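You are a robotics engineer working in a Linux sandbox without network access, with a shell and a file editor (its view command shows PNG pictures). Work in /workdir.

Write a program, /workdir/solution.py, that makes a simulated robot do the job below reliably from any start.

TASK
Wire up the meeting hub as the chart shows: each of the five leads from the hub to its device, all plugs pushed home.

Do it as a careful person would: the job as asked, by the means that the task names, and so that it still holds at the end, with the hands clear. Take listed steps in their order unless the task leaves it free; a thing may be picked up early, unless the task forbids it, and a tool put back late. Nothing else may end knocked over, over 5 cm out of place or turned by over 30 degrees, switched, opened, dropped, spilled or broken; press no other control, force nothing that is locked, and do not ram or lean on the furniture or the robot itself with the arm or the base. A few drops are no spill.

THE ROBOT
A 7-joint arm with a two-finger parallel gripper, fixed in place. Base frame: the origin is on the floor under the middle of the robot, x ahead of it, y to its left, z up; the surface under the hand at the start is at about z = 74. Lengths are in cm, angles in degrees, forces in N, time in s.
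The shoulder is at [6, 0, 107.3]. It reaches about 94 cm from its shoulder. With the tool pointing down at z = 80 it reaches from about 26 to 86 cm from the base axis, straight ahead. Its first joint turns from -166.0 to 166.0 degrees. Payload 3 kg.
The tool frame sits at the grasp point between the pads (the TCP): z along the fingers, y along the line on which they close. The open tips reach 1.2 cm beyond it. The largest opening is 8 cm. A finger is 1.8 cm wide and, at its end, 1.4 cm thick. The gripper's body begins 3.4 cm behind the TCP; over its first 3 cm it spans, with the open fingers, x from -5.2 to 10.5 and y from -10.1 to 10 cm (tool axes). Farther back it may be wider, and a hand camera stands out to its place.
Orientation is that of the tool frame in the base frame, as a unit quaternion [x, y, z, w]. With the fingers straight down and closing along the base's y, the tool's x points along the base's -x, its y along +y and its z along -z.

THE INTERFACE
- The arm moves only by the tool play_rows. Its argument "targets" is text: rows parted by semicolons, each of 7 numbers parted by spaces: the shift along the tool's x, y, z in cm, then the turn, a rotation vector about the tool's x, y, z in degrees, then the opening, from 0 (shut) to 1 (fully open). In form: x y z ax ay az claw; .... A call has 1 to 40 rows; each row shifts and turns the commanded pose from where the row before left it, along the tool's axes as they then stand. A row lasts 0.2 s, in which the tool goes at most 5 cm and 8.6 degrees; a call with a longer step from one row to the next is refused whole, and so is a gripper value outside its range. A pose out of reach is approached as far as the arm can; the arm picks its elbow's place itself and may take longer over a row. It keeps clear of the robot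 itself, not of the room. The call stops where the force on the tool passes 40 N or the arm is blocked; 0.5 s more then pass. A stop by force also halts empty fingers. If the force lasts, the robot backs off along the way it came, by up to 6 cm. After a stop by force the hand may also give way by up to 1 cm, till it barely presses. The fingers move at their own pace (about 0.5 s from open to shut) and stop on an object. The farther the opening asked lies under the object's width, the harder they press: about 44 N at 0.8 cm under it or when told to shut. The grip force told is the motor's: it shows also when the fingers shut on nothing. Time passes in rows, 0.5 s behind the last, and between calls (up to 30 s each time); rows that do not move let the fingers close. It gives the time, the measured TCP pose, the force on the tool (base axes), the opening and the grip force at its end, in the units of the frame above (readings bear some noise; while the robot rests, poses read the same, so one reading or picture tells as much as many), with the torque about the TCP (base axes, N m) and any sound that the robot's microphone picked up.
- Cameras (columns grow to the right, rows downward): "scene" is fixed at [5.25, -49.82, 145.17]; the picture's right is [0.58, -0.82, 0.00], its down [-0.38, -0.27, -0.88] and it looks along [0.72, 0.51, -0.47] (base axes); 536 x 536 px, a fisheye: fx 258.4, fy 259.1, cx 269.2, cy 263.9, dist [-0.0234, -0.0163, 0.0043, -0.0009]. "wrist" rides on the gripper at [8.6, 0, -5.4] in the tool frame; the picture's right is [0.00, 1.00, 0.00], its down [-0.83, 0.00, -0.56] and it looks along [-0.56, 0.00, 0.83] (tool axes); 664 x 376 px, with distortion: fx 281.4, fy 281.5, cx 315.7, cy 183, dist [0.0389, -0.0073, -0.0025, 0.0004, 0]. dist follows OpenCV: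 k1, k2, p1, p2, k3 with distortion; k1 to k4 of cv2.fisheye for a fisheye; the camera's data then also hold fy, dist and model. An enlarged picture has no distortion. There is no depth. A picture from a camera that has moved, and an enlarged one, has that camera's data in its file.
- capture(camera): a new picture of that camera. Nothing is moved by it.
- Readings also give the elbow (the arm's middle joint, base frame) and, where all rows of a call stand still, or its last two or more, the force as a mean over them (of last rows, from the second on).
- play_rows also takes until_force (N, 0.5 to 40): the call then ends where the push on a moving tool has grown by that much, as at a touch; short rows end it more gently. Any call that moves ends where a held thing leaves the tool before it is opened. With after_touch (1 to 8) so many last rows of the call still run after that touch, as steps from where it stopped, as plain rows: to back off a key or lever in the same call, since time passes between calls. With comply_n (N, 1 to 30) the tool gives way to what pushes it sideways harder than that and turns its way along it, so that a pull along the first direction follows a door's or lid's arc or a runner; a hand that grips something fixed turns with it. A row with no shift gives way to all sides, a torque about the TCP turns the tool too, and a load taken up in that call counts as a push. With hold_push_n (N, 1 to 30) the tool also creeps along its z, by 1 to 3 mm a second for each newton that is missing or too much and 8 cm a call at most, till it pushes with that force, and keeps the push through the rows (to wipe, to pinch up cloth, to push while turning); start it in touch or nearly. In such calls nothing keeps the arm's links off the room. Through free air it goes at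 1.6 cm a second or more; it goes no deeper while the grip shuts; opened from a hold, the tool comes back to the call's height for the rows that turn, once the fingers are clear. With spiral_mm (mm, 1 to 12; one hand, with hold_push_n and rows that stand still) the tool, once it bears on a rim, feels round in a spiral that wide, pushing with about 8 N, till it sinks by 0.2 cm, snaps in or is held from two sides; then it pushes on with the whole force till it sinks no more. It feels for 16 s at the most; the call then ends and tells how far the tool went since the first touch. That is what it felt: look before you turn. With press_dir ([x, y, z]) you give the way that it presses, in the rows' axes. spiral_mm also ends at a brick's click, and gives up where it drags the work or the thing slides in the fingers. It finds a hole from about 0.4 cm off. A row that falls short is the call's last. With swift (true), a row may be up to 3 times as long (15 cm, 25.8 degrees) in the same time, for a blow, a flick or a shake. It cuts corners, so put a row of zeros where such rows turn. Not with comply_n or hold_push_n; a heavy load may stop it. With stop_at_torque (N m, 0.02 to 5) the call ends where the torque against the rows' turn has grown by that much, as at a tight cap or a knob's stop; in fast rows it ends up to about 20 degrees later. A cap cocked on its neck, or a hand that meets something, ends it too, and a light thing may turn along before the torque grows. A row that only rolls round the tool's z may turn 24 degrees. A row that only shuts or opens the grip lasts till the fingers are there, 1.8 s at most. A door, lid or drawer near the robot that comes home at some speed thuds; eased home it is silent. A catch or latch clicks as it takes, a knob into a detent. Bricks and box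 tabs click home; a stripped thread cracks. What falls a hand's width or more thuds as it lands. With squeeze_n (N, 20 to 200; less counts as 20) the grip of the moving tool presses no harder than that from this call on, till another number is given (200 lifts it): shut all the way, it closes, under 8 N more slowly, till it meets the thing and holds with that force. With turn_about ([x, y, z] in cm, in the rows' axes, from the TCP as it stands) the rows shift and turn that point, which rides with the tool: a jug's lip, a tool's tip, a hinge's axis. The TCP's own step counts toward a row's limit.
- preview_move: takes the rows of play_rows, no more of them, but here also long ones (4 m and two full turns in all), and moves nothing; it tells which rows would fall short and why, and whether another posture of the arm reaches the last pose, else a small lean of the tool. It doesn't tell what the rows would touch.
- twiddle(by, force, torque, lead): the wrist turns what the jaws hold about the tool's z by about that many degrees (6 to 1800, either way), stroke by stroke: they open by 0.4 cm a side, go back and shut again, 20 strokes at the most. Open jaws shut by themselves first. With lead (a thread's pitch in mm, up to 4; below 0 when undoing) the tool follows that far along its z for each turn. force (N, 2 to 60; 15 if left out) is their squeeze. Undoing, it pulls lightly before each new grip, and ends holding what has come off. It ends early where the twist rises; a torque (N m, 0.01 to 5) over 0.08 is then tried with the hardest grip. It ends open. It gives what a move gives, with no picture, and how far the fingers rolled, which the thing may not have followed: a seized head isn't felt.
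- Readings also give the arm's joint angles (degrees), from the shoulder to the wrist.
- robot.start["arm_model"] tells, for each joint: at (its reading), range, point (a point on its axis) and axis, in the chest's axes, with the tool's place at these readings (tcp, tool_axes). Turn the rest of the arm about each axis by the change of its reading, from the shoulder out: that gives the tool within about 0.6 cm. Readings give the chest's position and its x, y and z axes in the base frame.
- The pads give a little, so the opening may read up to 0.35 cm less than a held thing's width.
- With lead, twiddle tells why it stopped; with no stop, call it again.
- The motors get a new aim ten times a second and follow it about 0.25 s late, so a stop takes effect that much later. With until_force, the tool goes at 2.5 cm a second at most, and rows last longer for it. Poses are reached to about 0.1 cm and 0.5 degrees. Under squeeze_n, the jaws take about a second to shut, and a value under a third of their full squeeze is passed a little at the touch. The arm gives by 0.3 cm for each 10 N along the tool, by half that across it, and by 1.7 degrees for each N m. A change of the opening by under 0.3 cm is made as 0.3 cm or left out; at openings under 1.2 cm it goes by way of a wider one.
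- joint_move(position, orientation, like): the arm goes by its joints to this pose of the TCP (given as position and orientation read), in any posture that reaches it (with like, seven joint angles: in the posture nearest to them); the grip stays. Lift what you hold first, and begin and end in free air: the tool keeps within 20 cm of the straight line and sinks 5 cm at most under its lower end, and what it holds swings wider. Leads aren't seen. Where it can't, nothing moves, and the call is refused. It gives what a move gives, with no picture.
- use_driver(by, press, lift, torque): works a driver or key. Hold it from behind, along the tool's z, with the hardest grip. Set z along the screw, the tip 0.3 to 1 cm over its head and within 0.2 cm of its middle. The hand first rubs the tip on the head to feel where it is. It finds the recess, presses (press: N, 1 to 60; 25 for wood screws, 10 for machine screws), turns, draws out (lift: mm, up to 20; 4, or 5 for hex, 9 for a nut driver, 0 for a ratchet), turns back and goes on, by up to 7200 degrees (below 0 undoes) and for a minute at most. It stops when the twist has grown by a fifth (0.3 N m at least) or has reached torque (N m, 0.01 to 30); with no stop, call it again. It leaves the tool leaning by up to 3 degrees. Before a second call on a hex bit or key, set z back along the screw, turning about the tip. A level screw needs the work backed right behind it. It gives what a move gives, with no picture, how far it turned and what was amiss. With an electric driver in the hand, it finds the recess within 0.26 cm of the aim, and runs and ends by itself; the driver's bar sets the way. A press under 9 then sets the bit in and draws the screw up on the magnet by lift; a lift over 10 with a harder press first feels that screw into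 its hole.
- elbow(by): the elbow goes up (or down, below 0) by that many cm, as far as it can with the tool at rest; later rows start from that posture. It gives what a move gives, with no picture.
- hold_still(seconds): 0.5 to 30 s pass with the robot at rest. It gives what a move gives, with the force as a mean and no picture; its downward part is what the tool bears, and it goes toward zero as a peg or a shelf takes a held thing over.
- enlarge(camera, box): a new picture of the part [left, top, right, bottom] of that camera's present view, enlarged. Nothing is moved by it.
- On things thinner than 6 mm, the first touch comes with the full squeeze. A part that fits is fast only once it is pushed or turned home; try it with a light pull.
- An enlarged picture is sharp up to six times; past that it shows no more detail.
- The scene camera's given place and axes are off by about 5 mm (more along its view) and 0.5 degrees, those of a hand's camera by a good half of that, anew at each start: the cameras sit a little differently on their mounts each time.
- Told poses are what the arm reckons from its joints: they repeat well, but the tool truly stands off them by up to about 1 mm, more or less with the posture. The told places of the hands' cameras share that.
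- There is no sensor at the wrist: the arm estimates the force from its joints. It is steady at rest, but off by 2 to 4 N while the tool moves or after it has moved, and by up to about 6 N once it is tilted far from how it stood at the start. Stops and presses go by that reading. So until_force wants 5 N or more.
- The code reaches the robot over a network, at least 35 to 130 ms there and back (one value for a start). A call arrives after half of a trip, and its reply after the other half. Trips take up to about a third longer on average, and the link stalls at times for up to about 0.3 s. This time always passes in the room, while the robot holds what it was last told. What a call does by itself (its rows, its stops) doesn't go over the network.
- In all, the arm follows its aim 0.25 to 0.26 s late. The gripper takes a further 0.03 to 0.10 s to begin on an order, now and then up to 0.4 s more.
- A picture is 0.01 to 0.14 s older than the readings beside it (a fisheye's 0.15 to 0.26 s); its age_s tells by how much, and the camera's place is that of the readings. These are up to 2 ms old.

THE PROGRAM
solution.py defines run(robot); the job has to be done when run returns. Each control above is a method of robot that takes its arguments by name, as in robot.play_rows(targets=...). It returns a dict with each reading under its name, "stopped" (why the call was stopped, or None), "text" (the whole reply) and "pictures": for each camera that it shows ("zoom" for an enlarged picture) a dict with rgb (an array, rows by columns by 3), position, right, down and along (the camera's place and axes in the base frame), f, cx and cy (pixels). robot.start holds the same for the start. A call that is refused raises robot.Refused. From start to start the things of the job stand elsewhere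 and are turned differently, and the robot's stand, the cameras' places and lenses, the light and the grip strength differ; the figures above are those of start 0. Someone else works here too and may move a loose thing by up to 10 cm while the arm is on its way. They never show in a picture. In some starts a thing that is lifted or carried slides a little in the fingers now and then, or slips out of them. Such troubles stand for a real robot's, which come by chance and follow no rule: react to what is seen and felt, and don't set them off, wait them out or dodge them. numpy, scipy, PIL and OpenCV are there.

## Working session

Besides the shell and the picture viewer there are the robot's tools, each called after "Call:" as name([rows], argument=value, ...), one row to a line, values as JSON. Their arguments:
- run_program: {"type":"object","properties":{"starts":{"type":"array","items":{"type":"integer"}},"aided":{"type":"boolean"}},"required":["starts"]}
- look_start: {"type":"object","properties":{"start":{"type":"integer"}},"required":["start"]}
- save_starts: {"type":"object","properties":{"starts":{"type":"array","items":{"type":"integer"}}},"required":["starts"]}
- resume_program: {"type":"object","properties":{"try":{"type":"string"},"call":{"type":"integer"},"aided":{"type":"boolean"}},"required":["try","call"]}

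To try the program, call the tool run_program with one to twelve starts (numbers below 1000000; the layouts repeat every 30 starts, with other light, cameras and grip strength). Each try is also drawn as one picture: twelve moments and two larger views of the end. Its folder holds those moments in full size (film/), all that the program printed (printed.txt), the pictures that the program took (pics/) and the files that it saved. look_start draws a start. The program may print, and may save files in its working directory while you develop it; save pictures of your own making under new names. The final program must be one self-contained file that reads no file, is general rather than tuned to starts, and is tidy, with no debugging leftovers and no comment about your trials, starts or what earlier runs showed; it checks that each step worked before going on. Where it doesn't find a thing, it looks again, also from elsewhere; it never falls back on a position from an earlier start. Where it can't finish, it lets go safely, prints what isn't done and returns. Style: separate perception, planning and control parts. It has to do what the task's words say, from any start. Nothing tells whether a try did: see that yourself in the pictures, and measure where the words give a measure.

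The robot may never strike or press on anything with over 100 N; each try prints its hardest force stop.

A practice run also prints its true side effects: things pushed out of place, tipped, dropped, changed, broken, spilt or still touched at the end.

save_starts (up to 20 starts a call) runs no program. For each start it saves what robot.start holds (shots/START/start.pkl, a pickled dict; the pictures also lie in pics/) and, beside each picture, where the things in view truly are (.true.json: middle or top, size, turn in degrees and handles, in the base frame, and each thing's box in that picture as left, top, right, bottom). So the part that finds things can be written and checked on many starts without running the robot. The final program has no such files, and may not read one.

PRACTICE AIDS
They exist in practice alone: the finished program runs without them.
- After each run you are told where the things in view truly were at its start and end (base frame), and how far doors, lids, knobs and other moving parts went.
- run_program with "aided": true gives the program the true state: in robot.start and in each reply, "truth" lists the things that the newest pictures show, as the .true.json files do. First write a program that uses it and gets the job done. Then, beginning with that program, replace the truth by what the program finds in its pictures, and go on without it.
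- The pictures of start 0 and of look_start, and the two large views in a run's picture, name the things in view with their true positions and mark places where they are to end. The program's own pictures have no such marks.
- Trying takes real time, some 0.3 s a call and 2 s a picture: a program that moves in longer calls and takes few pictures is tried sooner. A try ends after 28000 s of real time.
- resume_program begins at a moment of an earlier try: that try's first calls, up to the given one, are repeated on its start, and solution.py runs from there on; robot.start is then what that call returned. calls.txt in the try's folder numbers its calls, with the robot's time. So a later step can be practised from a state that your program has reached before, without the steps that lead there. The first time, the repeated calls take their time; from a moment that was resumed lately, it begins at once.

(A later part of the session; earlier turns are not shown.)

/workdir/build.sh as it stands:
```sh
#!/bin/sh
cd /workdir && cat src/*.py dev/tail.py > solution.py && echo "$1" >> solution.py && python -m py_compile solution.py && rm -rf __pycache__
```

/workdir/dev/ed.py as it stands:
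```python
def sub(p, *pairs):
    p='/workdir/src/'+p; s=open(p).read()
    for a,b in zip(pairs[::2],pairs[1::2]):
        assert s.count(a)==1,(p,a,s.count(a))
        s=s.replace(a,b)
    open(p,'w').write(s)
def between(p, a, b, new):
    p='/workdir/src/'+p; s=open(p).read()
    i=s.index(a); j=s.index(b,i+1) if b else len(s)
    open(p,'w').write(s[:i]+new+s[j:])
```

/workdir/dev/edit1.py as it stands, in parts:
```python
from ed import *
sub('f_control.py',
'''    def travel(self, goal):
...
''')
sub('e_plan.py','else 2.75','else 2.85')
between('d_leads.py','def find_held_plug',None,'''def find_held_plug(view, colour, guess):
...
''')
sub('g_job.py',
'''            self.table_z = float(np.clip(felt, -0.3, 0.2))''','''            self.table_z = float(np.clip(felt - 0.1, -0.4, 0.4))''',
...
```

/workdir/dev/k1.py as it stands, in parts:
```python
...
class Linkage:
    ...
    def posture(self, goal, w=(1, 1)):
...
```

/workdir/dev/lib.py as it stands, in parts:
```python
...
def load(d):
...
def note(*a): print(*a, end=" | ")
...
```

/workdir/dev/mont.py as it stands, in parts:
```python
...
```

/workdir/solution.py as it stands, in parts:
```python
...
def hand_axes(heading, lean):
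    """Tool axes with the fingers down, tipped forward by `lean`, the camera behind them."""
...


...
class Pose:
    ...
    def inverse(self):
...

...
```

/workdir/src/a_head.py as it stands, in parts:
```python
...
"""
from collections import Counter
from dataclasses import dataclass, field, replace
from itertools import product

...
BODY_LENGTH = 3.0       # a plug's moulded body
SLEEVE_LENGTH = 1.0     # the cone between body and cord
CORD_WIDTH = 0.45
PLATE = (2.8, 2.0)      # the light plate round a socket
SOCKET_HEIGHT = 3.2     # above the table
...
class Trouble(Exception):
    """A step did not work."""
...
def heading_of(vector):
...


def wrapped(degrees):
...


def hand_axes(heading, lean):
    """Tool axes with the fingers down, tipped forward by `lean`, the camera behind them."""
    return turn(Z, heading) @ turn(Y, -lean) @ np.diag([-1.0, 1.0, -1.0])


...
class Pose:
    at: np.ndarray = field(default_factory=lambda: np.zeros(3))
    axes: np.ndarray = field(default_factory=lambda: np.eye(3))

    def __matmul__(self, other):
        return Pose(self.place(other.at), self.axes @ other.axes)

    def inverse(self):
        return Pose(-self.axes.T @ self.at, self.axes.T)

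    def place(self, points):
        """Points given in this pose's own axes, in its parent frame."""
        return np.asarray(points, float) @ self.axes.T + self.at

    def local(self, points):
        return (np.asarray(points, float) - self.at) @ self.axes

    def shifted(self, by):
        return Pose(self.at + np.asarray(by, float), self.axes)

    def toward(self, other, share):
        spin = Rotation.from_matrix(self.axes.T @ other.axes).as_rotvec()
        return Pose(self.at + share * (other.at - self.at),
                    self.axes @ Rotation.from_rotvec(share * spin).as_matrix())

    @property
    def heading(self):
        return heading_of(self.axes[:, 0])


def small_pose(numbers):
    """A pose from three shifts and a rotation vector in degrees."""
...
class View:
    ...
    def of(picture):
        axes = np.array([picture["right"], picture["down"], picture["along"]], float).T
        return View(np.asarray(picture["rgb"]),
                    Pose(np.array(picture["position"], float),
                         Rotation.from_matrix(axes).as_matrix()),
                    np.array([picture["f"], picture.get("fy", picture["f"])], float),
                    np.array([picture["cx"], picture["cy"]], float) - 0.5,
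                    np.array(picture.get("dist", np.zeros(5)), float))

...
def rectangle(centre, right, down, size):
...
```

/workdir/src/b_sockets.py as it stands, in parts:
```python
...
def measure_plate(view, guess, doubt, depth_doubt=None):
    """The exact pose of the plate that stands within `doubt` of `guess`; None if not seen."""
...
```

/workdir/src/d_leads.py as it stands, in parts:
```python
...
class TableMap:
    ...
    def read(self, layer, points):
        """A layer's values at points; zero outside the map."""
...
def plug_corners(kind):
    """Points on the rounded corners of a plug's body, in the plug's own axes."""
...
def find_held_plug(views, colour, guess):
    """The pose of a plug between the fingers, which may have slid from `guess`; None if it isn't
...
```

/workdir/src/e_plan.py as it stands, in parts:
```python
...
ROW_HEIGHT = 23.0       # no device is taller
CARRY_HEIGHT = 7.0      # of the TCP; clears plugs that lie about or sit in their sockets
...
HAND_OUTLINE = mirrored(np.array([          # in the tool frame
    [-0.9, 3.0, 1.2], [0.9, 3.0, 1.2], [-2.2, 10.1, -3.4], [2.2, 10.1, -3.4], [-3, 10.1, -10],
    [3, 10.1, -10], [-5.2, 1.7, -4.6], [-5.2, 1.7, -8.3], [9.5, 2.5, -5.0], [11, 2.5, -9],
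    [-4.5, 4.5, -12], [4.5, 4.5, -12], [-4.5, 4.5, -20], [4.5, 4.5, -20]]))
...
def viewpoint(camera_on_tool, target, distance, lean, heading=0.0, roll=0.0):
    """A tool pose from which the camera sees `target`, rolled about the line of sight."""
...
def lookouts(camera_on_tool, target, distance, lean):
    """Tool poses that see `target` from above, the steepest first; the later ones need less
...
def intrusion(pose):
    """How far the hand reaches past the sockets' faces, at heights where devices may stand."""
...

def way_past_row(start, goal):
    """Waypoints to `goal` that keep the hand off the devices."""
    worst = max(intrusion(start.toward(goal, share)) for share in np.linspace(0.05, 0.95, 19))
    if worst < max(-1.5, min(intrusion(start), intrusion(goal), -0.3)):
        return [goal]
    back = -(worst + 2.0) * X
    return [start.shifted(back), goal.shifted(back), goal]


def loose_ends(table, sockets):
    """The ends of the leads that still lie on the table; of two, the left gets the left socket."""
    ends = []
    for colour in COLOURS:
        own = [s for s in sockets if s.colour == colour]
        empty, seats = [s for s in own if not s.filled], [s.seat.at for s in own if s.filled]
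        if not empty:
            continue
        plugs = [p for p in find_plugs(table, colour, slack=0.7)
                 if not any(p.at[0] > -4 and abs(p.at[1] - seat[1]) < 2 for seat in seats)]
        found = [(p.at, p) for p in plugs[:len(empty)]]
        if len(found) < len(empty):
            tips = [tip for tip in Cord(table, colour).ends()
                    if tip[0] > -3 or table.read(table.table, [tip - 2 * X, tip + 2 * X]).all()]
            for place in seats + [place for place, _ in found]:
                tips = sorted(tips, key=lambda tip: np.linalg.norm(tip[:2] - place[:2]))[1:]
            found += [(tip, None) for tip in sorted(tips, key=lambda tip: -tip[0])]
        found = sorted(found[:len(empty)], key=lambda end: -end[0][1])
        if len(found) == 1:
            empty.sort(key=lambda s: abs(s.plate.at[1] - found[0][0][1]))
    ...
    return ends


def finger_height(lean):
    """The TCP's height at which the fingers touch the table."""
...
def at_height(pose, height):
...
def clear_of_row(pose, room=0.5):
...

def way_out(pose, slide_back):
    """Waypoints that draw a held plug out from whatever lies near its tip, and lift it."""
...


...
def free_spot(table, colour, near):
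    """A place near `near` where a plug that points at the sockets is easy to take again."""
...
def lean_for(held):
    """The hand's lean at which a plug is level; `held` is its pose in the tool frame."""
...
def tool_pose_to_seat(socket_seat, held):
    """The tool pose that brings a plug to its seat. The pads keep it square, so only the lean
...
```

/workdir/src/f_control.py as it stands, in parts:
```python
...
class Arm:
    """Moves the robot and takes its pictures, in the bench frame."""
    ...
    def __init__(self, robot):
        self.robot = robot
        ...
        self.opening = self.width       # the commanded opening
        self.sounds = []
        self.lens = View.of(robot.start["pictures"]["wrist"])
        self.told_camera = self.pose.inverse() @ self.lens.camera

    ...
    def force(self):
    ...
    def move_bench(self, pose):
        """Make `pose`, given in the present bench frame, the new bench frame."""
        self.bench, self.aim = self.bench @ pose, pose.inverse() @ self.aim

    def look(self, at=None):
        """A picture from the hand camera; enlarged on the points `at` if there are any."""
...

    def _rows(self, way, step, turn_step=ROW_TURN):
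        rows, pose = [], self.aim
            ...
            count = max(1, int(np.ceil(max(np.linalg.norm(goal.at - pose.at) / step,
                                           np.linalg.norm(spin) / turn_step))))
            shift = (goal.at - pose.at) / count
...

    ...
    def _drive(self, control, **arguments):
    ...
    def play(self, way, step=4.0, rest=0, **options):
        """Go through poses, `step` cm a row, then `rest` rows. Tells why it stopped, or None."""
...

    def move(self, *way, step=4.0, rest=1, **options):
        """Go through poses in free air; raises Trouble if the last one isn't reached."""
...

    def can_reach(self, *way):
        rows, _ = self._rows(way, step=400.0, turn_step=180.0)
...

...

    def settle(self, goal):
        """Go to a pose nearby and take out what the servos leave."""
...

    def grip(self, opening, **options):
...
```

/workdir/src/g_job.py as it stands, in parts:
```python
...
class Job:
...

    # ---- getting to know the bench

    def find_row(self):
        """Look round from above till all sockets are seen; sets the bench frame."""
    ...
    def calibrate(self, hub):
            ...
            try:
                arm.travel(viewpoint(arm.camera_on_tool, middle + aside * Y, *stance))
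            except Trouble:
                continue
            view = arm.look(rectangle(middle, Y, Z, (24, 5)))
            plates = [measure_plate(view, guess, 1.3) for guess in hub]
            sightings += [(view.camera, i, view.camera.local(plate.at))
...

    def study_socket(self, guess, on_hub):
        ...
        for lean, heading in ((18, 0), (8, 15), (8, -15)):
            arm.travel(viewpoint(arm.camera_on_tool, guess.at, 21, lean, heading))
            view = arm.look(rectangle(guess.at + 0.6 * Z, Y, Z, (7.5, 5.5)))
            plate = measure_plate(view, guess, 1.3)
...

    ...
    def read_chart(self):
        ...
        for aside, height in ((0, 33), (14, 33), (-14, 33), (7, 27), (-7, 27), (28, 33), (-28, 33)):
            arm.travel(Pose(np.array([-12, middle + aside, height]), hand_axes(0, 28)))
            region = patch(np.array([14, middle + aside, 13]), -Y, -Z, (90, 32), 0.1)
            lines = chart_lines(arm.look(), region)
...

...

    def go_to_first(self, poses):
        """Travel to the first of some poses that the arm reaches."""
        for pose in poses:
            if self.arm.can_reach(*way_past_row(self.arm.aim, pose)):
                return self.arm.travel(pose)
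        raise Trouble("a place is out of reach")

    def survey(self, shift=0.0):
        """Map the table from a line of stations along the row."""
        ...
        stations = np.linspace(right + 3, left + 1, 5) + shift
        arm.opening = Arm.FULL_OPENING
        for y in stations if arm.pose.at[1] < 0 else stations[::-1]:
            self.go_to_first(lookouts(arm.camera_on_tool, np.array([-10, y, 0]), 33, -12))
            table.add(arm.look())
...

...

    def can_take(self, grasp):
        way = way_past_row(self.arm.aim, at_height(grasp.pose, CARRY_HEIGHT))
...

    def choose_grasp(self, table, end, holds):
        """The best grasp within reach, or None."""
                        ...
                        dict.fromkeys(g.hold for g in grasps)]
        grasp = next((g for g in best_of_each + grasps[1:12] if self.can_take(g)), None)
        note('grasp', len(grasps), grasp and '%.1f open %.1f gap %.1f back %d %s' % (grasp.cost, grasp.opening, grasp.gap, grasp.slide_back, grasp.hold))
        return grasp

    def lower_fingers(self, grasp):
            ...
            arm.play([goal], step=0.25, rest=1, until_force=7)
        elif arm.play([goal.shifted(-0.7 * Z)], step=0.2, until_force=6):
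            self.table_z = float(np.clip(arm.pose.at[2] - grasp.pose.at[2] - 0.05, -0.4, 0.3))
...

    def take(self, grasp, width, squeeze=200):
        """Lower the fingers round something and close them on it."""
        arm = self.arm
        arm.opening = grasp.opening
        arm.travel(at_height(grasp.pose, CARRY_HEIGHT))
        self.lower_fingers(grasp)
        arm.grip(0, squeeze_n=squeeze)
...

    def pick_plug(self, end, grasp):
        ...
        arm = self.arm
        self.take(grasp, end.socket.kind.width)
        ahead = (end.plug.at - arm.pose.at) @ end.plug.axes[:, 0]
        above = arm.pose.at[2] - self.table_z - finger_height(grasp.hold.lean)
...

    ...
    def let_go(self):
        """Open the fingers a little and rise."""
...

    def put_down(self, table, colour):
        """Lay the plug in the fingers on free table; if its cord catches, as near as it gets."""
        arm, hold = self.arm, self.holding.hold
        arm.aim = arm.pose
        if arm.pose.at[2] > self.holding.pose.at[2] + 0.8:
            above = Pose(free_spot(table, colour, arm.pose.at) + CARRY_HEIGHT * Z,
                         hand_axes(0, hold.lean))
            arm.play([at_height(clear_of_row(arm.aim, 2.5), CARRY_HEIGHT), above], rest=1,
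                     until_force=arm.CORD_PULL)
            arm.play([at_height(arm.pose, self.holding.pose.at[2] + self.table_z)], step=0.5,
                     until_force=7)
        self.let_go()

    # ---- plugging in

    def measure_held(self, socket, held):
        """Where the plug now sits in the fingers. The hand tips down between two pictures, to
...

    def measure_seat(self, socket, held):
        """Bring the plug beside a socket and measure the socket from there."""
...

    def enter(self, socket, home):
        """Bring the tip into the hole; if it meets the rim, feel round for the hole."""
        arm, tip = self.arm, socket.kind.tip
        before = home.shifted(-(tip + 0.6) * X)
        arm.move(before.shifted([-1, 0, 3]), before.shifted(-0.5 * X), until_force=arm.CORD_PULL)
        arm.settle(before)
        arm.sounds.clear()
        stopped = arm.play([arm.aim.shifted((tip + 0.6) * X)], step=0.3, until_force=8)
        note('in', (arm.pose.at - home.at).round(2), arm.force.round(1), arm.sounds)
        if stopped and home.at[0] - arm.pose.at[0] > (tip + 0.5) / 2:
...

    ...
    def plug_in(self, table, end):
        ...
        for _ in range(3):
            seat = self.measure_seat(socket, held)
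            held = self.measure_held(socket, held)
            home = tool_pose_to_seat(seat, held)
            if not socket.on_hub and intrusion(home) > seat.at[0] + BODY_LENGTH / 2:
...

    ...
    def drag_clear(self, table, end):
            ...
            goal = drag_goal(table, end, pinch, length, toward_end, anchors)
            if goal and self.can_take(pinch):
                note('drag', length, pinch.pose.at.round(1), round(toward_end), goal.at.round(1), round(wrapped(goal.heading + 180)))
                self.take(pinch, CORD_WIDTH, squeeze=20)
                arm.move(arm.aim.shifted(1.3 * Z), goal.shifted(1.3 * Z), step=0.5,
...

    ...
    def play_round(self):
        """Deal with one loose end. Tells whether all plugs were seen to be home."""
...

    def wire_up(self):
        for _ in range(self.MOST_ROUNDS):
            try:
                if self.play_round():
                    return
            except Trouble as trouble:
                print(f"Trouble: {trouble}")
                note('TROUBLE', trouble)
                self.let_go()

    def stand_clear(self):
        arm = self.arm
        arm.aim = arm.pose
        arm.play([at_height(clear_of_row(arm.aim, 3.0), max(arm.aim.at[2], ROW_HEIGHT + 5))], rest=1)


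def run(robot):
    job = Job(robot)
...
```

View /workdir/tmp/m.png

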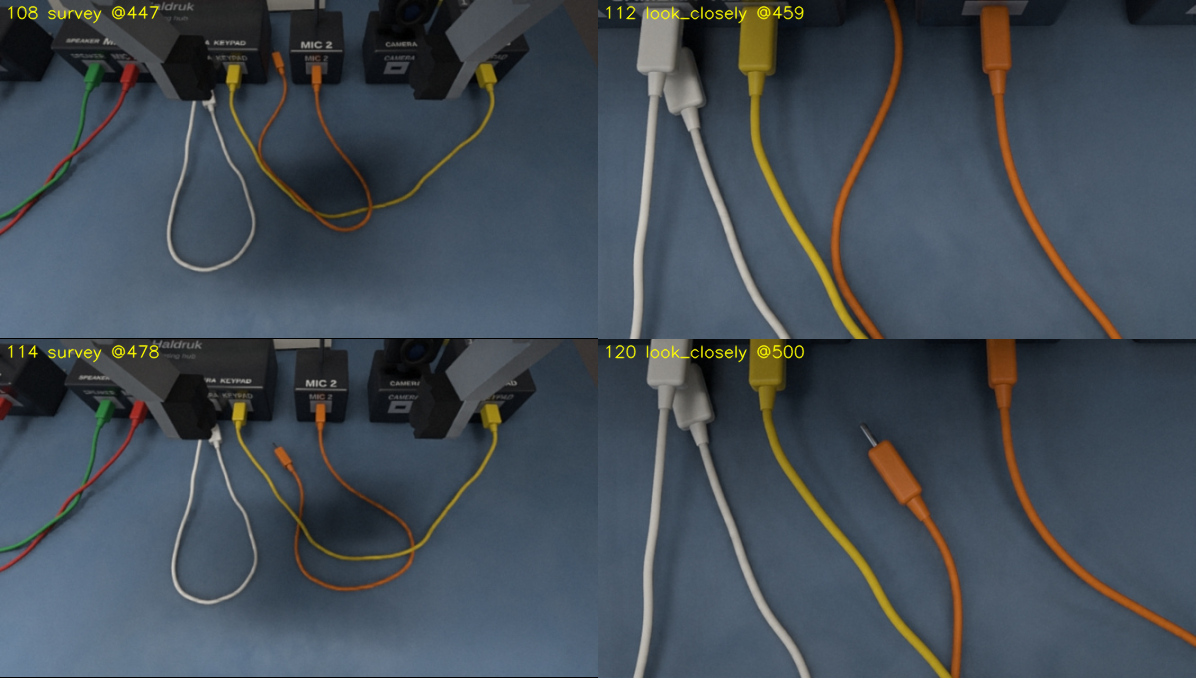

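```bash
cd /workdir && (cat src/*.py; sed -n '/^class Linkage/,/^s = pickle/p' dev/k1.py | head -n -1; cat <<'E'
def run(robot):
    import time
    np.set_printoptions(suppress=True, linewidth=200)
    L = Linkage(robot.start); t = 0
    for at, head, lean in (((45, 20, 100), 0, 0), ((45, 0, 100), 0, 0), ((45, 0, 100), 0, 0), ((45, -2, 100), 0, 0), ((45, -40, 96), 0, -12), ((50, -20, 83), 0, 28), ((50, -20, 83), 0, 0), ((40, -10, 88), 0, 0), ((40, -10, 83), 0, 28), ((45, -10, 96), 0, -12), ((45, 40, 96), 0, -12)):
        g = Pose(np.array(at, float), hand_axes(head, lean)); q, m, _ = L.posture(g); w = time.time()
        try: r = robot.joint_move(position=list(map(float, g.at)), orientation=list(map(float, Rotation.from_matrix(g.axes).as_quat())), like=list(map(float, q)))
        except robot.Refused as e: print('refused', e); continue
        p = g.inverse() @ Pose(np.array(r['position']), Rotation.from_quat(r['orientation']).as_matrix())
        print(at, lean, q.round(), round(m, 2), (r['joint angles'] - q).round(1), p.at.round(2), Rotation.from_matrix(p.axes).as_rotvec(degrees=True).round(1), 'dt %.1f real %.1f' % (r['t'] - t, time.time() - w), r['wrist_force'], r['stopped'])
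        r = robot.play_rows(targets='0 0 0 0 0 0 1'); t = r['t']
        p = g.inverse() @ Pose(np.array(r['position']), Rotation.from_quat(r['orientation']).as_matrix())
        print('      then', (r['joint angles'] - q).round(1), p.at.round(2), Rotation.from_matrix(p.axes).as_rotvec(degrees=True).round(1))
    print(robot.joint_move(position=[45., 30., 96.], orientation=[0, 1., 0, 0])['text'])
E
) > solution.py
```

```text
(no output)
```

Call:
run_program(starts=[0])

```text
start 0: the program ran to its end; ended at 39 s after 23 calls; force stops 0; side effects: none; picture: runs/015_start0/film.png
truly, at the start (base frame, cm): green lead middle [42.4, 36.7, 74.3]; green plug middle [56.7, 42.0, 74.6], turned -91.0 degrees; green plug middle [56.4, 31.0, 74.6], turned -91.0 degrees; red lead middle [47.8, 48.8, 74.3]; red plug middle [60.0, 57.6, 74.6], turned -74.0 degrees; red plug middle [63.0, 47.0, 74.6], turned -76.0 degrees; orange lead middle [37.2, 14.2, 74.3]; orange plug middle [51.0, 20.3, 74.6], turned -88.0 degrees; orange plug middle [51.5, 9.3, 74.6], turned -88.0 degrees; white lead middle [43.9, 29.2, 74.2]; white plug middle [56.8, 36.8, 74.5], turned -81.0 degrees; white plug middle [58.4, 25.9, 74.5], turned -81.0 degrees; yellow lead middle [36.8, -6.7, 74.3]; yellow plug middle [49.9, 0.9, 74.6], turned -81.0 degrees; yellow plug middle [51.6, -9.9, 74.6], turned -81.0 degrees
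truly, at the end (base frame, cm): green lead middle [42.4, 36.7, 74.3]; green plug middle [56.7, 42.0, 74.6], turned -91.0 degrees; green plug middle [56.4, 31.0, 74.6], turned -91.0 degrees; red lead middle [47.8, 48.8, 74.3]; red plug middle [60.0, 57.6, 74.6], turned -74.0 degrees; red plug middle [63.0, 47.0, 74.6], turned -76.0 degrees; orange lead middle [37.2, 14.2, 74.3]; orange plug middle [51.0, 20.3, 74.6], turned -88.0 degrees; orange plug middle [51.5, 9.3, 74.6], turned -88.0 degrees; white lead middle [43.9, 29.2, 74.2]; white plug middle [56.8, 36.8, 74.5], turned -81.0 degrees; white plug middle [58.4, 25.9, 74.5], turned -81.0 degrees; yellow lead middle [36.8, -6.7, 74.3]; yellow plug middle [49.9, 0.9, 74.6], turned -81.0 degrees; yellow plug middle [51.6, -9.9, 74.6], turned -81.0 degrees; wiring chart middle [87.6, 23.2, 87.3], turned -88.0 degrees
.6, 2.4, 0.0] None
      then [ 0.2 -0.1 -0.2  0.1 -0.1  0.   0.1] [ 0.05  0.02 -0.03] [0. 0. 0.]
(45, -2, 100) 0 [ -3. -22.   0. 153.  -0.  49.  -3.] 0.0 [-0.1 -0.   0.1 -0.1  0.1  0.1 -0.1] [-0.01  0.05  0.  ] [-0.1  0.   0. ] dt 0.8 real 0.5 [0.8, 0.9, 0.3] None
      then [-0.1 -0.   0.1 -0.1  0.1  0.1  0. ] [0.   0.02 0.  ] [0. 0. 0.]
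(45, -40, 96) -12 [-41.  14.  -2. 116.  -9.  59. -38.] 0.0 [ 1.5  0.2 -1.6 -0.2  0.5  0.1 -0.3] [-0.1   0.05 -0.  ] [-0.1  0.  -0. ] dt 2.6 real 1.6 [0.8, 0.2, -0.8] None
      then [ 1.5  0.1 -1.6 -0.2  0.5  0.1 -0.4] [ 0.   -0.01  0.  ] [-0.1  0.  -0. ]
(50, -20, 83) 28 [ -14.   17.   -4.  139.  106.   10. -122.] 0.02 [ 1.3  0.2 -1.3 -0.2  0.6  0.3 -0.5] [-0.04  0.02  0.08] [ 0.1 -0.  -0.3] dt 3.6 real 1.7 [2.0, 1.4, 0.9] None
      then [ 1.2  0.2 -1.3 -0.1  0.4  0.3 -0.4] [-0.03  0.01  0.07] [ 0.1 -0.  -0.3]
(50, -20, 83) 0 [-24.  16.   0. 141.   0.  24. -24.] 0.0 [ 0.3 -0.1 -0.3 -0.   0.2 -0.  -0.3] [ 0.01  0.01 -0.02] [ 0.   0.  -0.2] dt 3.2 real 1.8 [2.9, 0.5, 0.2] None
      then [ 0.3  0.  -0.3 -0.   0.3 -0.  -0.4] [ 0.01  0.   -0.01] [ 0.   0.  -0.1]
(40, -10, 88) 0 [-16. -10.   0. 164.  -0.  25. -16.] 0.0 [-2.5 -0.   2.8  0.1  1.2 -0.2 -0.9] [0.01 0.07 0.  ] [ 0.  -0.2 -0.1] dt 1.5 real 0.9 [1.1, 0.2, 0.5] None
      then [-2.5 -0.   2.8  0.   1.2  0.  -1. ] [ 0.01 -0.01  0.01] [ 0.   0.  -0.1]
(40, -10, 83) 28 [   7.    5.  -17.  156.  142.   10. -150.] 0.03 [-6.2 -0.1  5.9 -0.2  1.  -0.6 -1.4] [-0.01  0.03 -0.04] [ 0.1  0.1 -0.1] dt 4.2 real 2.2 [1.2, -1.1, 0.2] None
      then [-6.2 -0.1  5.9 -0.2  0.8 -0.6 -1.3] [ 0.01  0.03 -0.03] [ 0.1  0.2 -0. ]
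(45, -10, 96) -12 [-14.  -9.   1. 145.  -3.  56. -11.] 0.0 [ 4.1 -0.1 -4.2 -0.  -0.6 -0.   0.3] [ 0.   -0.02 -0.02] [-0.2 -0.1 -0.1] dt 4.2 real 2.6 [1.2, 1.2, -2.9] None
      then [ 4.1 -0.1 -4.2 -0.  -0.5 -0.   0.2] [-0.01  0.01 -0.  ] [-0.2 -0.1 -0.1]
(45, 40, 96) -12 [ 41.  14.   2. 116.   9.  59.  38.] 0.0 [-1.5 -0.   1.4  0.2 -0.5 -0.1  0.4] [-0.06 -0.12  0.02] [ 0.2 -0.1  0.3] dt 3.1 real 2.0 [2.1, 1.1, -0.5] None
      then [-1.4 -0.   1.4  0.1 -0.6 -0.1  0.5] [-0.01 -0.02  0.03] [ 0.2 -0.1  0.3]
t: 39.4
position: [45.01, 29.96, 95.98]
orientation: [0.001, 1.0, 0.001, 0.002]
wrist_force: [0.7, 1.7, 1.2]
ft_torque: [-0.17, 0.14, -0.03]
gripper_width: 8.0
grip_force: 0.0
joint angles: [36.9, -0.5, 0.7, 137.2, -0.1, 43.0, 37.8]
elbow: [12.31, 4.9, 139.01]
chest position: [-0.01, -0.02, 107.3]
chest axes: [[1.0, 0.0, 0.0], [0.0, 1.0, 0.0], [0.0, 0.0, 1.0]]
```

```bash
cd /workdir && cp -r src tmp/src_v14 && cd dev && python - <<'E'
from ed import *
between('e_plan.py', 'def way_past_row', 'def loose_ends', '''def room_round(pose):
    """How far the hand is from the devices, and from the leads on the table."""
    points = pose.place(HAND_OUTLINE)
    return min(np.maximum(-points[:, 0], points[:, 2] - ROW_HEIGHT).min(),
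               points[:, 2].min() - SOCKET_HEIGHT - 1)


def way_past_row(start, goal):
    """Waypoints to `goal` that keep the hand off the devices."""
    worst = max(intrusion(start.toward(goal, share)) for share in np.linspace(0.05, 0.95, 19))
    if worst < max(-1.5, min(max(intrusion(start), intrusion(goal)), -0.3)):
        return [goal]
    back = -(worst + 2.0) * X
    return [start.shifted(back), goal.shifted(back), goal]


class Linkage:
    """The arm's joints. Left to itself on straight moves, the arm winds its wrist up against
    the stops, so postures are chosen here."""

    def __init__(self, start):
        model = start["arm_model"]
        self.chest = Pose(np.array(start["chest position"], float), squared(start["chest axes"]))
        self.tool = Pose(np.array(model["tcp"], float), squared(model["tool_axes"]))
        self.angles, self.points = np.array(model["at"]), np.array(model["point"])
        self.axes = model["axis"] / np.linalg.norm(model["axis"], axis=1, keepdims=True)
        self.limits = np.transpose(model["range"]) + [[2.0], [-2.0]]

    def pose(self, joints):
        pose = self.chest
        spins = Rotation.from_rotvec(self.axes * (joints - self.angles)[:, None], degrees=True)
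        for spin, point in zip(spins.as_matrix(), self.points):
            pose = pose @ Pose(point - spin @ point, spin)
        return pose @ self.tool

    def nearest(self, goal, joints, weights=1.0):
        """The posture nearest to `joints` that reaches a pose; None if there is none nearby."""
        def misses(trial):
            off = goal.inverse() @ self.pose(trial)
            return np.r_[off.at, Rotation.from_matrix(off.axes).as_rotvec(degrees=True) / 2,
                         (trial - joints) * weights / 200]

        fit = least_squares(misses, np.clip(joints, *self.limits), bounds=self.limits, x_scale=30,
                            max_nfev=60)
        return fit.x if np.linalg.norm(fit.fun[:6]) < 0.1 else None

    def can_follow(self, joints, way):
        """Whether straight moves through some poses can be made from a posture."""
        for goal in way:
            start = self.pose(joints)
            for share in (1 / 3, 2 / 3, 1):
                before, joints = joints, self.nearest(start.toward(goal, share), joints)
                if joints is None or np.abs(joints - before).max() > 50:
                    return False
        return True

    def posture(self, goal, onward=()):
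        """A posture for a pose from which the way `onward` is open: with upper arm and forearm
        untwisted if it can be, else with the wrist turned over. None if there is none."""
        side = heading_of(self.chest.local(goal.at) - self.points[0])
        roll = wrapped(side - (self.chest.inverse() @ goal).heading + 180)
        for twist in (0, 60, -60, 130, -130):
            joints = self.nearest(goal, np.array([side, 20, 0, 120, twist, 30, roll - twist]),
                                  np.array([0, 0, 1, 0, 1, 0, 0]))
            if joints is not None and abs(joints[2]) < 65 and self.can_follow(joints, onward):
                return joints
        return None

    def hops(self, start, goal, splits=4):
        """Postures that lead from one posture to another, so close together that the hand keeps
        near the straight line. None if it would come too near to something."""
        shares = np.linspace(0, 1, 13)
        curve = [self.pose(start + share * (goal - start)) for share in shares]
        line = [curve[0].toward(curve[-1], share) for share in shares]
        clear = min(map(room_round, curve)) > min(min(map(room_round, line)) - 0.25, 1.5)
        straight = all(np.linalg.norm(a.at - b.at) < 3 for a, b in zip(curve, line))
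        if splits and not (clear and straight):
            middle = self.nearest(line[6], (start + goal) / 2)
            if middle is not None:
                halves = self.hops(start, middle, splits - 1), self.hops(middle, goal, splits - 1)
                if all(halves):
                    return halves[0] + halves[1]
        return [goal] if clear else None

    def route(self, joints, goal, onward=()):
        """Postures that lead round the devices to a pose; None if there is no way."""
        route = [joints]
        for pose in way_past_row(self.pose(joints), goal):
            posture = self.posture(pose, onward if pose is goal else ())
            hops = None if posture is None else self.hops(route[-1], posture)
            if hops is None:
                return None
            route += hops
        return route[1:]


''')
sub('a_head.py', '''def hand_axes(''', '''def squared(axes):
    """The rotation matrix nearest to three axes that are told with few digits."""
    return Rotation.from_matrix(np.transpose(axes)).as_matrix()


def hand_axes(''',
'''        axes = np.array([picture["right"], picture["down"], picture["along"]], float).T
''', '',
'''                         Rotation.from_matrix(axes).as_matrix()),''', '''                         squared([picture["right"], picture["down"], picture["along"]])),''',
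'''SLEEVE_LENGTH = 1.0     # the cone between body and cord
''', '')
sub('e_plan.py', '''def way_out(pose''', '''def upright(pose):
    """Where the hand carries a plug from or to a pose: upright, which leaves the wrist most
    room, and well before the row."""
    return clear_of_row(Pose(np.r_[pose.at[:2], CARRY_HEIGHT + 0.8], hand_axes(0, 0)), 4.0)


def way_out(pose''')
E
grep -n SLEEVE ../src/*.py; cat > k3.py <<'E'
from lib import *
import time
np.set_printoptions(suppress=True, linewidth=200)
s = pickle.load(open('/workdir/shots/0/start.pkl', 'rb'))
class R: start = s
arm = Arm(R); cam = arm.camera_on_tool
rng = np.random.default_rng(0)
for face, off in ((58, 0), (58, 15), (65, -10), (73, 20)):
    L = Linkage(s); L.chest = Pose(np.array([face, off, 74.])).inverse() @ L.chest
    print('face', face, off)
    for lean, back in ((28, 2), (28, 7), (15, 2), (15, 7), (0, 2)):
        print(' lean', lean, back, end=': ')
        for x in (-5, -10, -15, -20, -25):
            for y in (-38, -16, 0, 10, 25, 45):
                g = Pose(np.array([x, y, finger_height(lean)]), hand_axes(0, lean))
                q = L.posture(at_height(g, 7), [g, *way_out(g, back)])
                c = '-' if q is None else 'n' if abs(q[4]) < 45 else 'F' if q[4] > 0 else 'f'
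                if q is not None:
                    for p in [g, *way_out(g, back)]: q = L.nearest(p, q)
                    r = q is not None and L.route(q, upright(p)); c += str(len(r)) if r else '!'
                print('%-2s' % c, end='')
            print('|', end='')
        print()
    q = L.posture(Pose(np.array([-15, 0, 28.]), hand_axes(0, 12))); out = []; t = time.time()
    middle = np.array([0, 3.1, 3.2])
    poses = [viewpoint(cam, middle + a * Y, *st) for a, *st in ((0, 40, 10, 0, 0), (0, 32, 10, 0, 55), (14, 30, 5, 0, 0), (0, 23, 20, -33, 0), (0, 20, 25, 0, 0), (0, 23, 20, 33, 0), (-14, 30, 5, 0, 0), (0, 32, 10, 0, -55))]
    poses += [viewpoint(cam, np.array([0, y, 3.2]), 21, 18) for y in (40.5, 25.5, 11.9, -5.7, -16.4, -26.9, -38.1)]
    poses += [Pose(np.array([-12, 3, 33.]), hand_axes(0, 28))] + [lookouts(cam, np.array([-10, y, 0]), 33, -12)[0] for y in (41, 22, 3, -16, -35)] + [lookouts(cam, np.array([7.5, y, 3.2]), 33, -16)[0] for y in (40.5, 3, -38)]
    for p in poses:
        r = L.route(q, p); out.append('%d/%d' % (len(r), r[-1][4]) if r else '!'); q = r[-1] if r else q
    print(' ', ' '.join(out), round(time.time() - t, 1))
E
python k3.py
```

```text
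face 58 0
 lean 28 2: n4n2F3f3n4n3|n4F1F3f5n4n4|n4F1F3F4n4n4|n4F1F4- n3n4|n4F2- F7n3n4|
 lean 28 7: n4F1F3f5n4n4|n4F1F3f6n3n4|n4F1F4F4n3n4|n4F2F4- n3n4|n4F2- F5n4n4|
 lean 15 2: n1n1n1n1n1n1|n1n1n1n1n2n1|n2n2F1f1n2n1|n2F1F4f3n2n1|n2F1F3F4f3n1|
 lean 15 7: n1n1n1n1n2n1|n2n2n1n1n2n1|n2n2F4f3n2n1|n2F1F4f6n2n1|n2F1F3F3f3n2|
 lean 0 2: n1n1n1n1n1n1|n1n1n1n1n1n1|n1n1n1n1n1n1|n1n1n!n1n1n1|n1n!F1F1n1n1|
  1/-33 2/27 2/-3 1/-56 3/5 1/61 1/2 1/-59 1/-15 1/-19 1/-8 1/3 1/12 1/19 1/16 2/-1 2/10 1/7 1/1 1/-5 1/-10 4/7 2/0 2/-7 0.6
face 58 15
 lean 28 2: n4F3n2n4n3n2|F1F3f6n4n4n2|F1F3F5n4n4n2|F1f6F6n3n4n3|F1- F6n3n4n3|
 lean 28 7: n4F3f6n4n4n2|F1F3f6n3n4n2|F1F3F6n3n4n3|F1F3F5n3n4n3|F2- F6n4n4n3|
 lean 15 2: n1n1n1n1n1n1|n2n1n1n2n1n1|n2F1n2n2n1n1|n2F4f3n2n2n1|F1F2f!f3n2n1|
 lean 15 7: n2n1n1n2n1n1|n2n1n2n2n1n1|n2F4n2n2n2n1|n3F3f!n2n2n1|F1F!F3f3n2n1|
 lean 0 2: n1n1n1n1n1n1|n1n1n1n1n1n1|n1n1n1n1n1n1|n1n!n1n1n1n1|n1F1F1n1n1n1|
  1/-4 2/97 1/-5 1/-40 2/14 2/0 1/0 1/-49 1/-11 1/-15 1/-19 1/-5 1/0 1/7 1/18 2/-12 2/8 1/10 1/6 1/0 1/-6 ! 2/4 2/-5 0.6
face 65 -10
 lean 28 2: n3n3n2n2n2n3|n3n3n2F3n2n4|n3F1F1F3f5n4|n3F1F3F4f6n4|n4F1F1f8F5n4|
 lean 28 7: n3n3n2F3n2n3|n3n4F1F3f5n4|n3F1F1F3f6n4|n4F1F3F5f7n4|n4F1F2f!F6n4|
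 lean 15 2: n1n1n1n1n1n1|n1n1n1n1n1n1|n1n1n1n1n1n1|n1n2n1n1n2n2|n1n2F1F1f3n2|
 lean 15 7: n1n1n1n1n1n1|n1n2n1n1n1n1|n1n2n1n1n2n2|n1n2n1n3n2n2|n1n2F!F4f6n2|
 lean 0 2: n1n1n1n1n1n1|n1n1n1n1n1n1|n1n1n1n1n1n1|n1n1n1n1n1n1|n1n1n1n1n1n1|
  1/2 1/61 1/-1 1/-21 1/-4 1/34 1/3 1/-76 1/-12 1/-8 1/-1 1/8 1/11 1/12 1/10 2/5 2/8 1/3 1/-2 1/-7 1/-8 4/5 2/-1 ! 0.5
face 73 20
 lean 28 2: n2n2n2n3n2- |n2n2n2n3n3- |n2n2n3n3n3n!|n2F4n2n4n3n2|n3F4n3n4n4n2|
 lean 28 7: n2n2n2n3n3- |n2n2n3n3n3- |n2F3n2n4n3n2|n3F4n3n4n4n2|F1F5f8n4n4n2|
 lean 15 2: n1n1n1n1n1- |n1n1n1n1n1- |n1n1n1n1n1- |n1n1n1n1n1n1|n2n1n2n2n1n1|
 lean 15 7: n1n1n1n1n1- |n1n1n1n1n1- |n1n1n1n1n1- |n2n1n2n2n1n1|n2n1n2n2n1n1|
 lean 0 2: n1n1n1n1n1- |n1n1n1n1n1- |n1n1n1n1n1- |n1n1n1n1n1- |n1n1n1n1n1n1|
  1/-7 1/85 2/-2 1/-17 1/-4 1/6 1/-1 1/-44 2/-7 1/-8 1/-8 1/-5 1/-1 1/2 1/6 2/-23 ! 1/6 1/5 1/1 1/-3 ! 2/3 2/-2 0.7
```

```bash
cd /workdir/dev && cat > k4.py <<'E'
from lib import *
np.set_printoptions(suppress=True, linewidth=200)
s = pickle.load(open('/workdir/shots/0/start.pkl', 'rb'))
class R: start = s
arm = Arm(R); cam = arm.camera_on_tool
L = Linkage(s); L.chest = Pose(np.array([73, 20, 74.])).inverse() @ L.chest
a = viewpoint(cam, np.array([0, -38.1, 3.2]), 21, 18); b = Pose(np.array([-12, 3, 33.]), hand_axes(0, 28))
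print(a.at, L.posture(a), L.posture(b), [p.at for p in way_past_row(a, b)])
side = 20
for tw in (0,60):
    def misses(trial):
        off = b.inverse() @ L.pose(trial)
        return np.r_[off.at, Rotation.from_matrix(off.axes).as_rotvec(degrees=True) / 2, (trial - [0,0,0,0,tw,0,0])* np.array([0,0,1,0,1,0,0]) / 200]
    f = least_squares(misses, [side, 20, 0, 120, tw, 30, side-tw], bounds=L.limits, x_scale=30, max_nfev=60); print(f.x.round(), f.fun.round(2), f.nfev)
g = Pose(np.array([-15, 45, finger_height(28)]), hand_axes(0, 28)); print(L.posture(upright(g)), upright(g).at)
E
python k4.py
```

```text
[ -7.96371119 -38.06521042  11.76390942] [-27.019199    25.91985752   9.92401588 124.73356199   6.29695656  12.66671283 -24.68609298] [ 22.62395429  -1.21239867   0.89686683 128.79346017 -23.13626888  28.38513298  41.61132324] [array([-12.,   3.,  33.])]
[ 23.  -1.   1. 129. -23.  28.  42.] [-0.   -0.   -0.   -0.    0.   -0.    0.   -0.    0.    0.   -0.12  0.    0.  ] 8
[ 20.  -1.   3. 129. -23.  28.  42.] [-0.   -0.   -0.   -0.01  0.01 -0.    0.   -0.    0.02  0.   -0.42  0.    0.  ] 11
None [-15.   45.    7.8]
```

```bash
cd /workdir/dev && python - <<'E'
from ed import *
between('e_plan.py', 'def upright(pose)', 'def way_out(', '''def upright(pose):
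    """Where the hand carries a plug from or to a pose: upright, which leaves the wrist most
    room, and well before the row."""
    return clear_of_row(Pose(np.array([max(pose.at[0], -15), pose.at[1], CARRY_HEIGHT + 0.8]),
                             hand_axes(0, 0)), 4.0)


''')
between('f_control.py', '    def can_reach', '    def settle', '''    def can_reach(self, goal, onward=()):
        return self.linkage.route(self.joints, goal, onward) is not None

    def travel(self, goal, onward=()):
        """Go by the joints to a pose in free air, from which the way `onward` is to be open."""
        route = self.linkage.route(self.joints, goal, onward)
        if route is None:
            raise Trouble("a place is out of reach")
        for joints in route:
            aim = goal if joints is route[-1] else self.linkage.pose(joints)
            pose = self.bench @ aim
            self._drive("joint_move", position=pose.at.tolist(), like=joints.tolist(),
                        orientation=Rotation.from_matrix(pose.axes).as_quat().tolist())
            self._arrive(aim)

    def carry(self, goal):
        """Take a plug along the row till it is before a pose, slowly enough to stop when its
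        cord catches."""
        self.travel(upright(self.aim))
        self.move(upright(goal), until_force=self.CORD_PULL)

''')
between('f_control.py', '    def move(self', '    def can_reach', '''    def _arrive(self, goal):
        stopped = self.reading["stopped"]
        if stopped or np.linalg.norm(self.pose.at - goal.at) > 0.8:
            self.aim = self.pose
            raise Trouble(stopped.split(";")[0] if stopped else "a pose was not reached")
        self.aim = goal

    def move(self, *way, step=4.0, rest=1, **options):
        """Go straight through poses in free air; raises Trouble if the last isn't reached."""
        self.play(way, step, rest, **options)
        self._arrive(way[-1])

''')
sub('f_control.py', '''        self.sounds = []
''', '''        self.sounds = []
        self.linkage = Linkage(robot.start)
''', '''    @property
    def width(self):''', '''    @property
    def joints(self):
        return np.array(self.reading["joint angles"], float)

    @property
    def width(self):''', '''pose.inverse() @ self.aim
''', '''pose.inverse() @ self.aim
        self.linkage.chest = pose.inverse() @ self.linkage.chest
''', 'def _rows(self, way, step, turn_step=ROW_TURN):', 'def _rows(self, way, step):', '/ turn_step', '/ self.ROW_TURN')
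sub('g_job.py', '''            if self.arm.can_reach(*way_past_row(self.arm.aim, pose)):
''', '''            if self.arm.can_reach(pose):
''', '''        arm.opening = Arm.FULL_OPENING
''', '''        arm.grip(Arm.FULL_OPENING)
''')
between('g_job.py', '    def can_take', '    def choose_grasp', '''    def can_take(self, grasp, onward):
        return self.arm.can_reach(at_height(grasp.pose, CARRY_HEIGHT), [grasp.pose, *onward])

''')
sub('g_job.py', '''        grasp = next((g for g in best_of_each + grasps[1:12] if self.can_take(g)), None)
''', '''        grasp = next((g for g in best_of_each + grasps[1:12]
                      if self.can_take(g, way_out(g.pose, g.slide_back))), None)
''', '''    def take(self, grasp, width, squeeze=200):
        """Lower the fingers round something and close them on it."""
        arm = self.arm
        arm.opening = grasp.opening
        arm.travel(at_height(grasp.pose, CARRY_HEIGHT))
''', '''    def take(self, grasp, width, onward=(), squeeze=200):
        """Lower the fingers round something and close them on it."""
        arm = self.arm
        arm.travel(at_height(grasp.pose, CARRY_HEIGHT), [grasp.pose, *onward])
        arm.grip(grasp.opening)
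''', '''        self.take(grasp, end.socket.kind.width)
''', '''        self.take(grasp, end.socket.kind.width, way_out(grasp.pose, grasp.slide_back))
''', 'if goal and self.can_take(pinch):', 'if goal and self.can_take(pinch, [goal]):', 'self.take(pinch, CORD_WIDTH, squeeze=20)', 'self.take(pinch, CORD_WIDTH, [goal], squeeze=20)')
between('g_job.py', '    def put_down', '    # ---- plugging in', '''    def put_down(self, table, colour):
        """Lay the plug in the fingers on free table; if its cord catches, as near as it gets."""
        arm, grasp = self.arm, self.holding
        arm.aim = arm.pose
        if arm.pose.at[2] > grasp.pose.at[2] + 0.8:
            down = Pose(free_spot(table, colour, arm.pose.at) + grasp.pose.at[2] * Z,
                        hand_axes(0, grasp.hold.lean))
            with suppress(Trouble):
                arm.move(at_height(clear_of_row(arm.aim, 2.5), CARRY_HEIGHT),
                         until_force=arm.CORD_PULL)
                arm.carry(down)
                arm.travel(at_height(down, CARRY_HEIGHT), [down])
            arm.play([at_height(arm.pose, down.at[2] + self.table_z)], step=0.5, until_force=7)
        self.let_go()

''')
between('g_job.py', '    def measure_held', '    def enter', '''    def measure_held(self, socket, held, views):
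        """Where the plug now sits in the fingers."""
        arm = self.arm
        if arm.width < socket.kind.width - 0.4:
            raise Trouble("the plug slipped out of the fingers")
        found = find_held_plug([replace(view, camera=arm.camera_on_tool) for view in views],
                               socket.colour, held)
        if found is None:
            raise Trouble("the plug is not seen as it should sit in the fingers")
        note('held', held.local(found.at).round(2), Rotation.from_matrix(held.axes.T @ found.axes).as_rotvec(degrees=True).round(1), arm.width)
        if abs(lean_for(found) - self.holding.hold.lean) > 10:
            raise Trouble("the plug sits askew in the fingers")
        return found

    def sight(self, socket, held):
        """Bring the plug beside its socket and measure both; the plug is seen before and after
        the hand tips forward, against two backgrounds. Gives the seat and the held plug."""
        arm, round_plug, plate = self.arm, held.place(2.0 * plug_corners(socket.kind)), None
        taken = [s.plate.at[1] - socket.plate.at[1] for s in self.sockets if s.filled]
        side = -np.sign(min([*taken, 12 * np.sign(socket.plate.at[1])], key=abs))
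        for aside in (5.8 * side, -5.8 * side):
            beside = tool_pose_to_seat(socket.seat, held).shifted([-4.5, aside, 3.5])
            arm.carry(beside)
            views = [arm.look(arm.pose.place(round_plug))]
            arm.travel(beside, way_in(socket, tool_pose_to_seat(socket.seat, held)))
            views.append(arm.look(arm.pose.place(round_plug)))
            plate = measure_plate(arm.look(rectangle(socket.plate.at, Y, Z, (5, 4))),
                                  socket.plate, 0.7, depth_doubt=0.1)
            note('plate', plate and (plate.at - socket.plate.at).round(2), arm.reading['joint angles'])
            if plate:
                break
        return replace(socket, plate=plate or socket.plate).seat, self.measure_held(socket, held, views)

''')
sub('g_job.py', '''        before = home.shifted(-(tip + 0.6) * X)
        arm.move(before.shifted([-1, 0, 3]), before.shifted(-0.5 * X), until_force=arm.CORD_PULL)
        arm.settle(before)
        arm.sounds.clear()
        stopped = arm.play([arm.aim.shifted((tip + 0.6) * X)], step=0.3, until_force=8)
''', '''        *approach, before, _ = way_in(socket, home)
        arm.move(*approach, until_force=arm.CORD_PULL)
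        arm.settle(before)
        arm.sounds.clear()
        stopped = arm.play([arm.aim.shifted(home.at - before.at)], step=0.3, until_force=8)
''', "note('in', (arm.pose.at - home.at).round(2), arm.force.round(1), arm.sounds)", "note('in', (arm.pose.at - home.at).round(2), arm.force.round(1), arm.sounds, arm.reading['joint angles'])",
'''            seat = self.measure_seat(socket, held)
            held = self.measure_held(socket, held)
''', '''            seat, held = self.sight(socket, held)
''')
sub('a_head.py', 'from collections import Counter\n', 'from collections import Counter\nfrom contextlib import suppress\n')
open('/workdir/src/e_plan.py', 'a').write('''

def way_in(socket, home):
    """Waypoints that bring a plug down before its socket, up to the hole and home."""
    before = home.shifted(-(socket.kind.tip + 0.6) * X)
    return [before.shifted([-1, 0, 3]), before.shifted(-0.5 * X), before, home]
''')
E
cat > k5.py <<'E'
from lib import *
import json
np.set_printoptions(suppress=True, linewidth=200)
for n in range(30):
    s = pickle.load(open('/workdir/shots/%d/start.pkl' % n, 'rb'))
    things = sum([(lambda j: j if isinstance(j, list) else j['things'])(json.load(open(f))) for f in glob.glob('/workdir/shots/%d/**/*.true.json' % n, recursive=True)], [])
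    ch = [t for t in things if 'chart' in t['name']]
    print(n, ch and (ch[0]['centre'], ch[0]['yaw']), end=' ; ')
E
python k5.py; ls ../shots/0 ../shots/0/*; grep -h "bench" ../runs/*/notes.txt ../runs/*/printed.txt | head -30
```

```text
0 [] ; 1 [] ; 2 [] ; 3 [] ; 4 [] ; 5 [] ; 6 [] ; 7 [] ; 8 [] ; 9 [] ; 10 [] ; 11 ([64.5, 67.0, 87.3], -46.0) ; 12 [] ; 13 [] ; 14 [] ; 15 [] ; 16 [] ; 17 [] ; 18 [] ; 19 [] ; 20 [] ; 21 [] ; 22 ([53.8, 68.9, 87.3], -41.0) ; 23 [] ; 24 [] ; 25 [] ; 26 [] ; 27 [] ; 28 [] ; 29 [] ; ../shots/0/start.pkl

../shots/0:
pics
start.pkl

../shots/0/pics:
000_scene.json
000_scene.png
000_scene.true.json
000_wrist.json
000_wrist.png
000_wrist.true.json
[40 37s] bench [50.24 53.1  73.74] 45.08 [ 0.1  78.63  0.1 ]
[40 39s] bench [67.99  2.   73.77] 0.1 [7.000e-02 7.864e+01 7.000e-02]
[48 42s] bench [50.16 53.04 73.88] 45.11 [ 0.1  78.65  0.08]
[57 52s] bench [50.21 53.09 73.77] 45.1 [8.000e-02 7.861e+01 6.000e-02]
[65 63s] bench [39.64 49.44 74.11] 44.99 [1.000e-01 7.872e+01 6.000e-02]
[55 53s] bench [63.05 16.81 74.04] -0.06 [8.000e-02 7.879e+01 5.000e-02]
[48 42s] bench [68.06  1.9  73.99] -0.06 [6.000e-02 7.868e+01 5.000e-02]
[44 41s] bench [43.38 53.04 74.  ] 44.93 [8.000e-02 7.879e+01 6.000e-02]
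[44 40s] bench [43.28 53.01 74.24] 44.97 [8.000e-02 7.875e+01 6.000e-02]
[43 39s] bench [39.66 49.41 74.06] 45.02 [1.000e-01 7.868e+01 4.000e-02]
```

```bash
cd /workdir/dev && python - <<'E'
from ed import *
sub('g_job.py', '''    # ---- getting to know the bench

''', '''    def visit(self, pose):
        """Travel to a pose. Tells whether the hand got there."""
        try:
            self.arm.travel(pose)
        except Trouble as trouble:
            note('visit', trouble)
            return False
        return True

    def visit_one_of(self, poses):
        if not any(map(self.visit, poses)):
            raise Trouble("there is no way to look at a place")

    # ---- getting to know the bench

''', '''            try:
                arm.travel(viewpoint(arm.camera_on_tool, middle + aside * Y, *stance))
            except Trouble:
                continue
''', '''            if not self.visit(viewpoint(arm.camera_on_tool, middle + aside * Y, *stance)):
                continue
''', '''            arm.travel(viewpoint(arm.camera_on_tool, guess.at, 21, lean, heading))
''', '''            if not self.visit(viewpoint(arm.camera_on_tool, guess.at, 21, lean, heading)):
                continue
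''', '''            arm.travel(Pose(np.array([-12, middle + aside, height]), hand_axes(0, 28)))
''', '''            if not self.visit(Pose(np.array([-12, middle + aside, height]), hand_axes(0, 28))):
                continue
''', 'step=0.2, until_force=6', 'step=0.12, until_force=6')
between('g_job.py', '    def go_to_first', '    def survey', '')
s = open('/workdir/src/g_job.py').read().replace('self.go_to_first(', 'self.visit_one_of('); open('/workdir/src/g_job.py', 'w').write(s)
between('g_job.py', '    def wire_up', '    def stand_clear', '''    def wire_up(self):
        failures_in_a_row = 0
        for _ in range(self.MOST_ROUNDS):
            try:
                if self.play_round():
                    return
                failures_in_a_row = 0
            except Trouble as trouble:
                print(f"Trouble: {trouble}")
                note('TROUBLE', trouble)
                self.let_go()
                self.stand_clear()
                failures_in_a_row += 1
                if failures_in_a_row > 3:
                    return

''')
E
cd .. && ./build.sh && echo ok
```

```text
ok
```

Call:
run_program(starts=[181,199,200,210])

```text
start 181: the simulator could not run this start; take another

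start 199: the program ran to its end; ended at 45 s after 46 calls; force stops 0; side effects: none; picture: runs/016_start199/film.png
truly, at the start (base frame, cm): green lead middle [36.5, 25.5, 74.3]; green plug middle [51.4, 22.9, 74.6], turned -121.0 degrees; green plug middle [45.8, 13.4, 74.6], turned -120.0 degrees; red lead middle [44.3, 28.4, 74.5]; red plug middle [54.7, 38.0, 74.6], turned -60.0 degrees; red plug middle [60.2, 28.5, 74.6], turned -60.0 degrees; orange lead middle [42.1, -10.8, 74.3]; orange plug middle [55.5, -3.7, 74.6], turned -84.0 degrees; orange plug middle [56.7, -14.7, 74.6], turned -84.0 degrees; white lead middle [40.3, 14.9, 74.2]; white plug middle [54.8, 17.6, 74.5], turned -102.0 degrees; white plug middle [53.0, 6.7, 74.5], turned -101.0 degrees; yellow lead middle [40.1, -29.9, 74.3]; yellow plug middle [55.2, -28.6, 74.6], turned -106.0 degrees; yellow plug middle [52.1, -39.1, 74.6], turned -106.0 degrees
truly, at the end (base frame, cm): green lead middle [36.5, 25.5, 74.3]; green plug middle [51.4, 22.9, 74.6], turned -121.0 degrees; green plug middle [45.8, 13.4, 74.6], turned -120.0 degrees; red lead middle [44.3, 28.4, 74.5]; red plug middle [54.7, 38.0, 74.6], turned -60.0 degrees; red plug middle [60.2, 28.5, 74.6], turned -60.0 degrees; orange lead middle [42.1, -10.8, 74.3]; white lead middle [40.3, 14.9, 74.2]; white plug middle [54.8, 17.6, 74.5], turned -102.0 degrees; white plug middle [53.0, 6.7, 74.5], turned -101.0 degrees; yellow lead middle [40.1, -29.9, 74.3]; yellow plug middle [55.2, -28.6, 74.6], turned -106.0 degrees; yellow plug middle [52.1, -39.1, 74.6], turned -106.0 degrees; sticky note pad middle [78.2, -39.0, 74.5], turned -86.0 degrees; sticky note pad middle [78.2, -50.0, 74.5], turned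 -97.0 degrees; sticky note pad middle [88.2, -39.0, 74.5], turned -93.0 degrees
Stopped: a socket could not be made out
Not done: no lead is plugged in.

start 200: the simulator could not run this start; take another

start 210: the simulator could not run this start; take another
```

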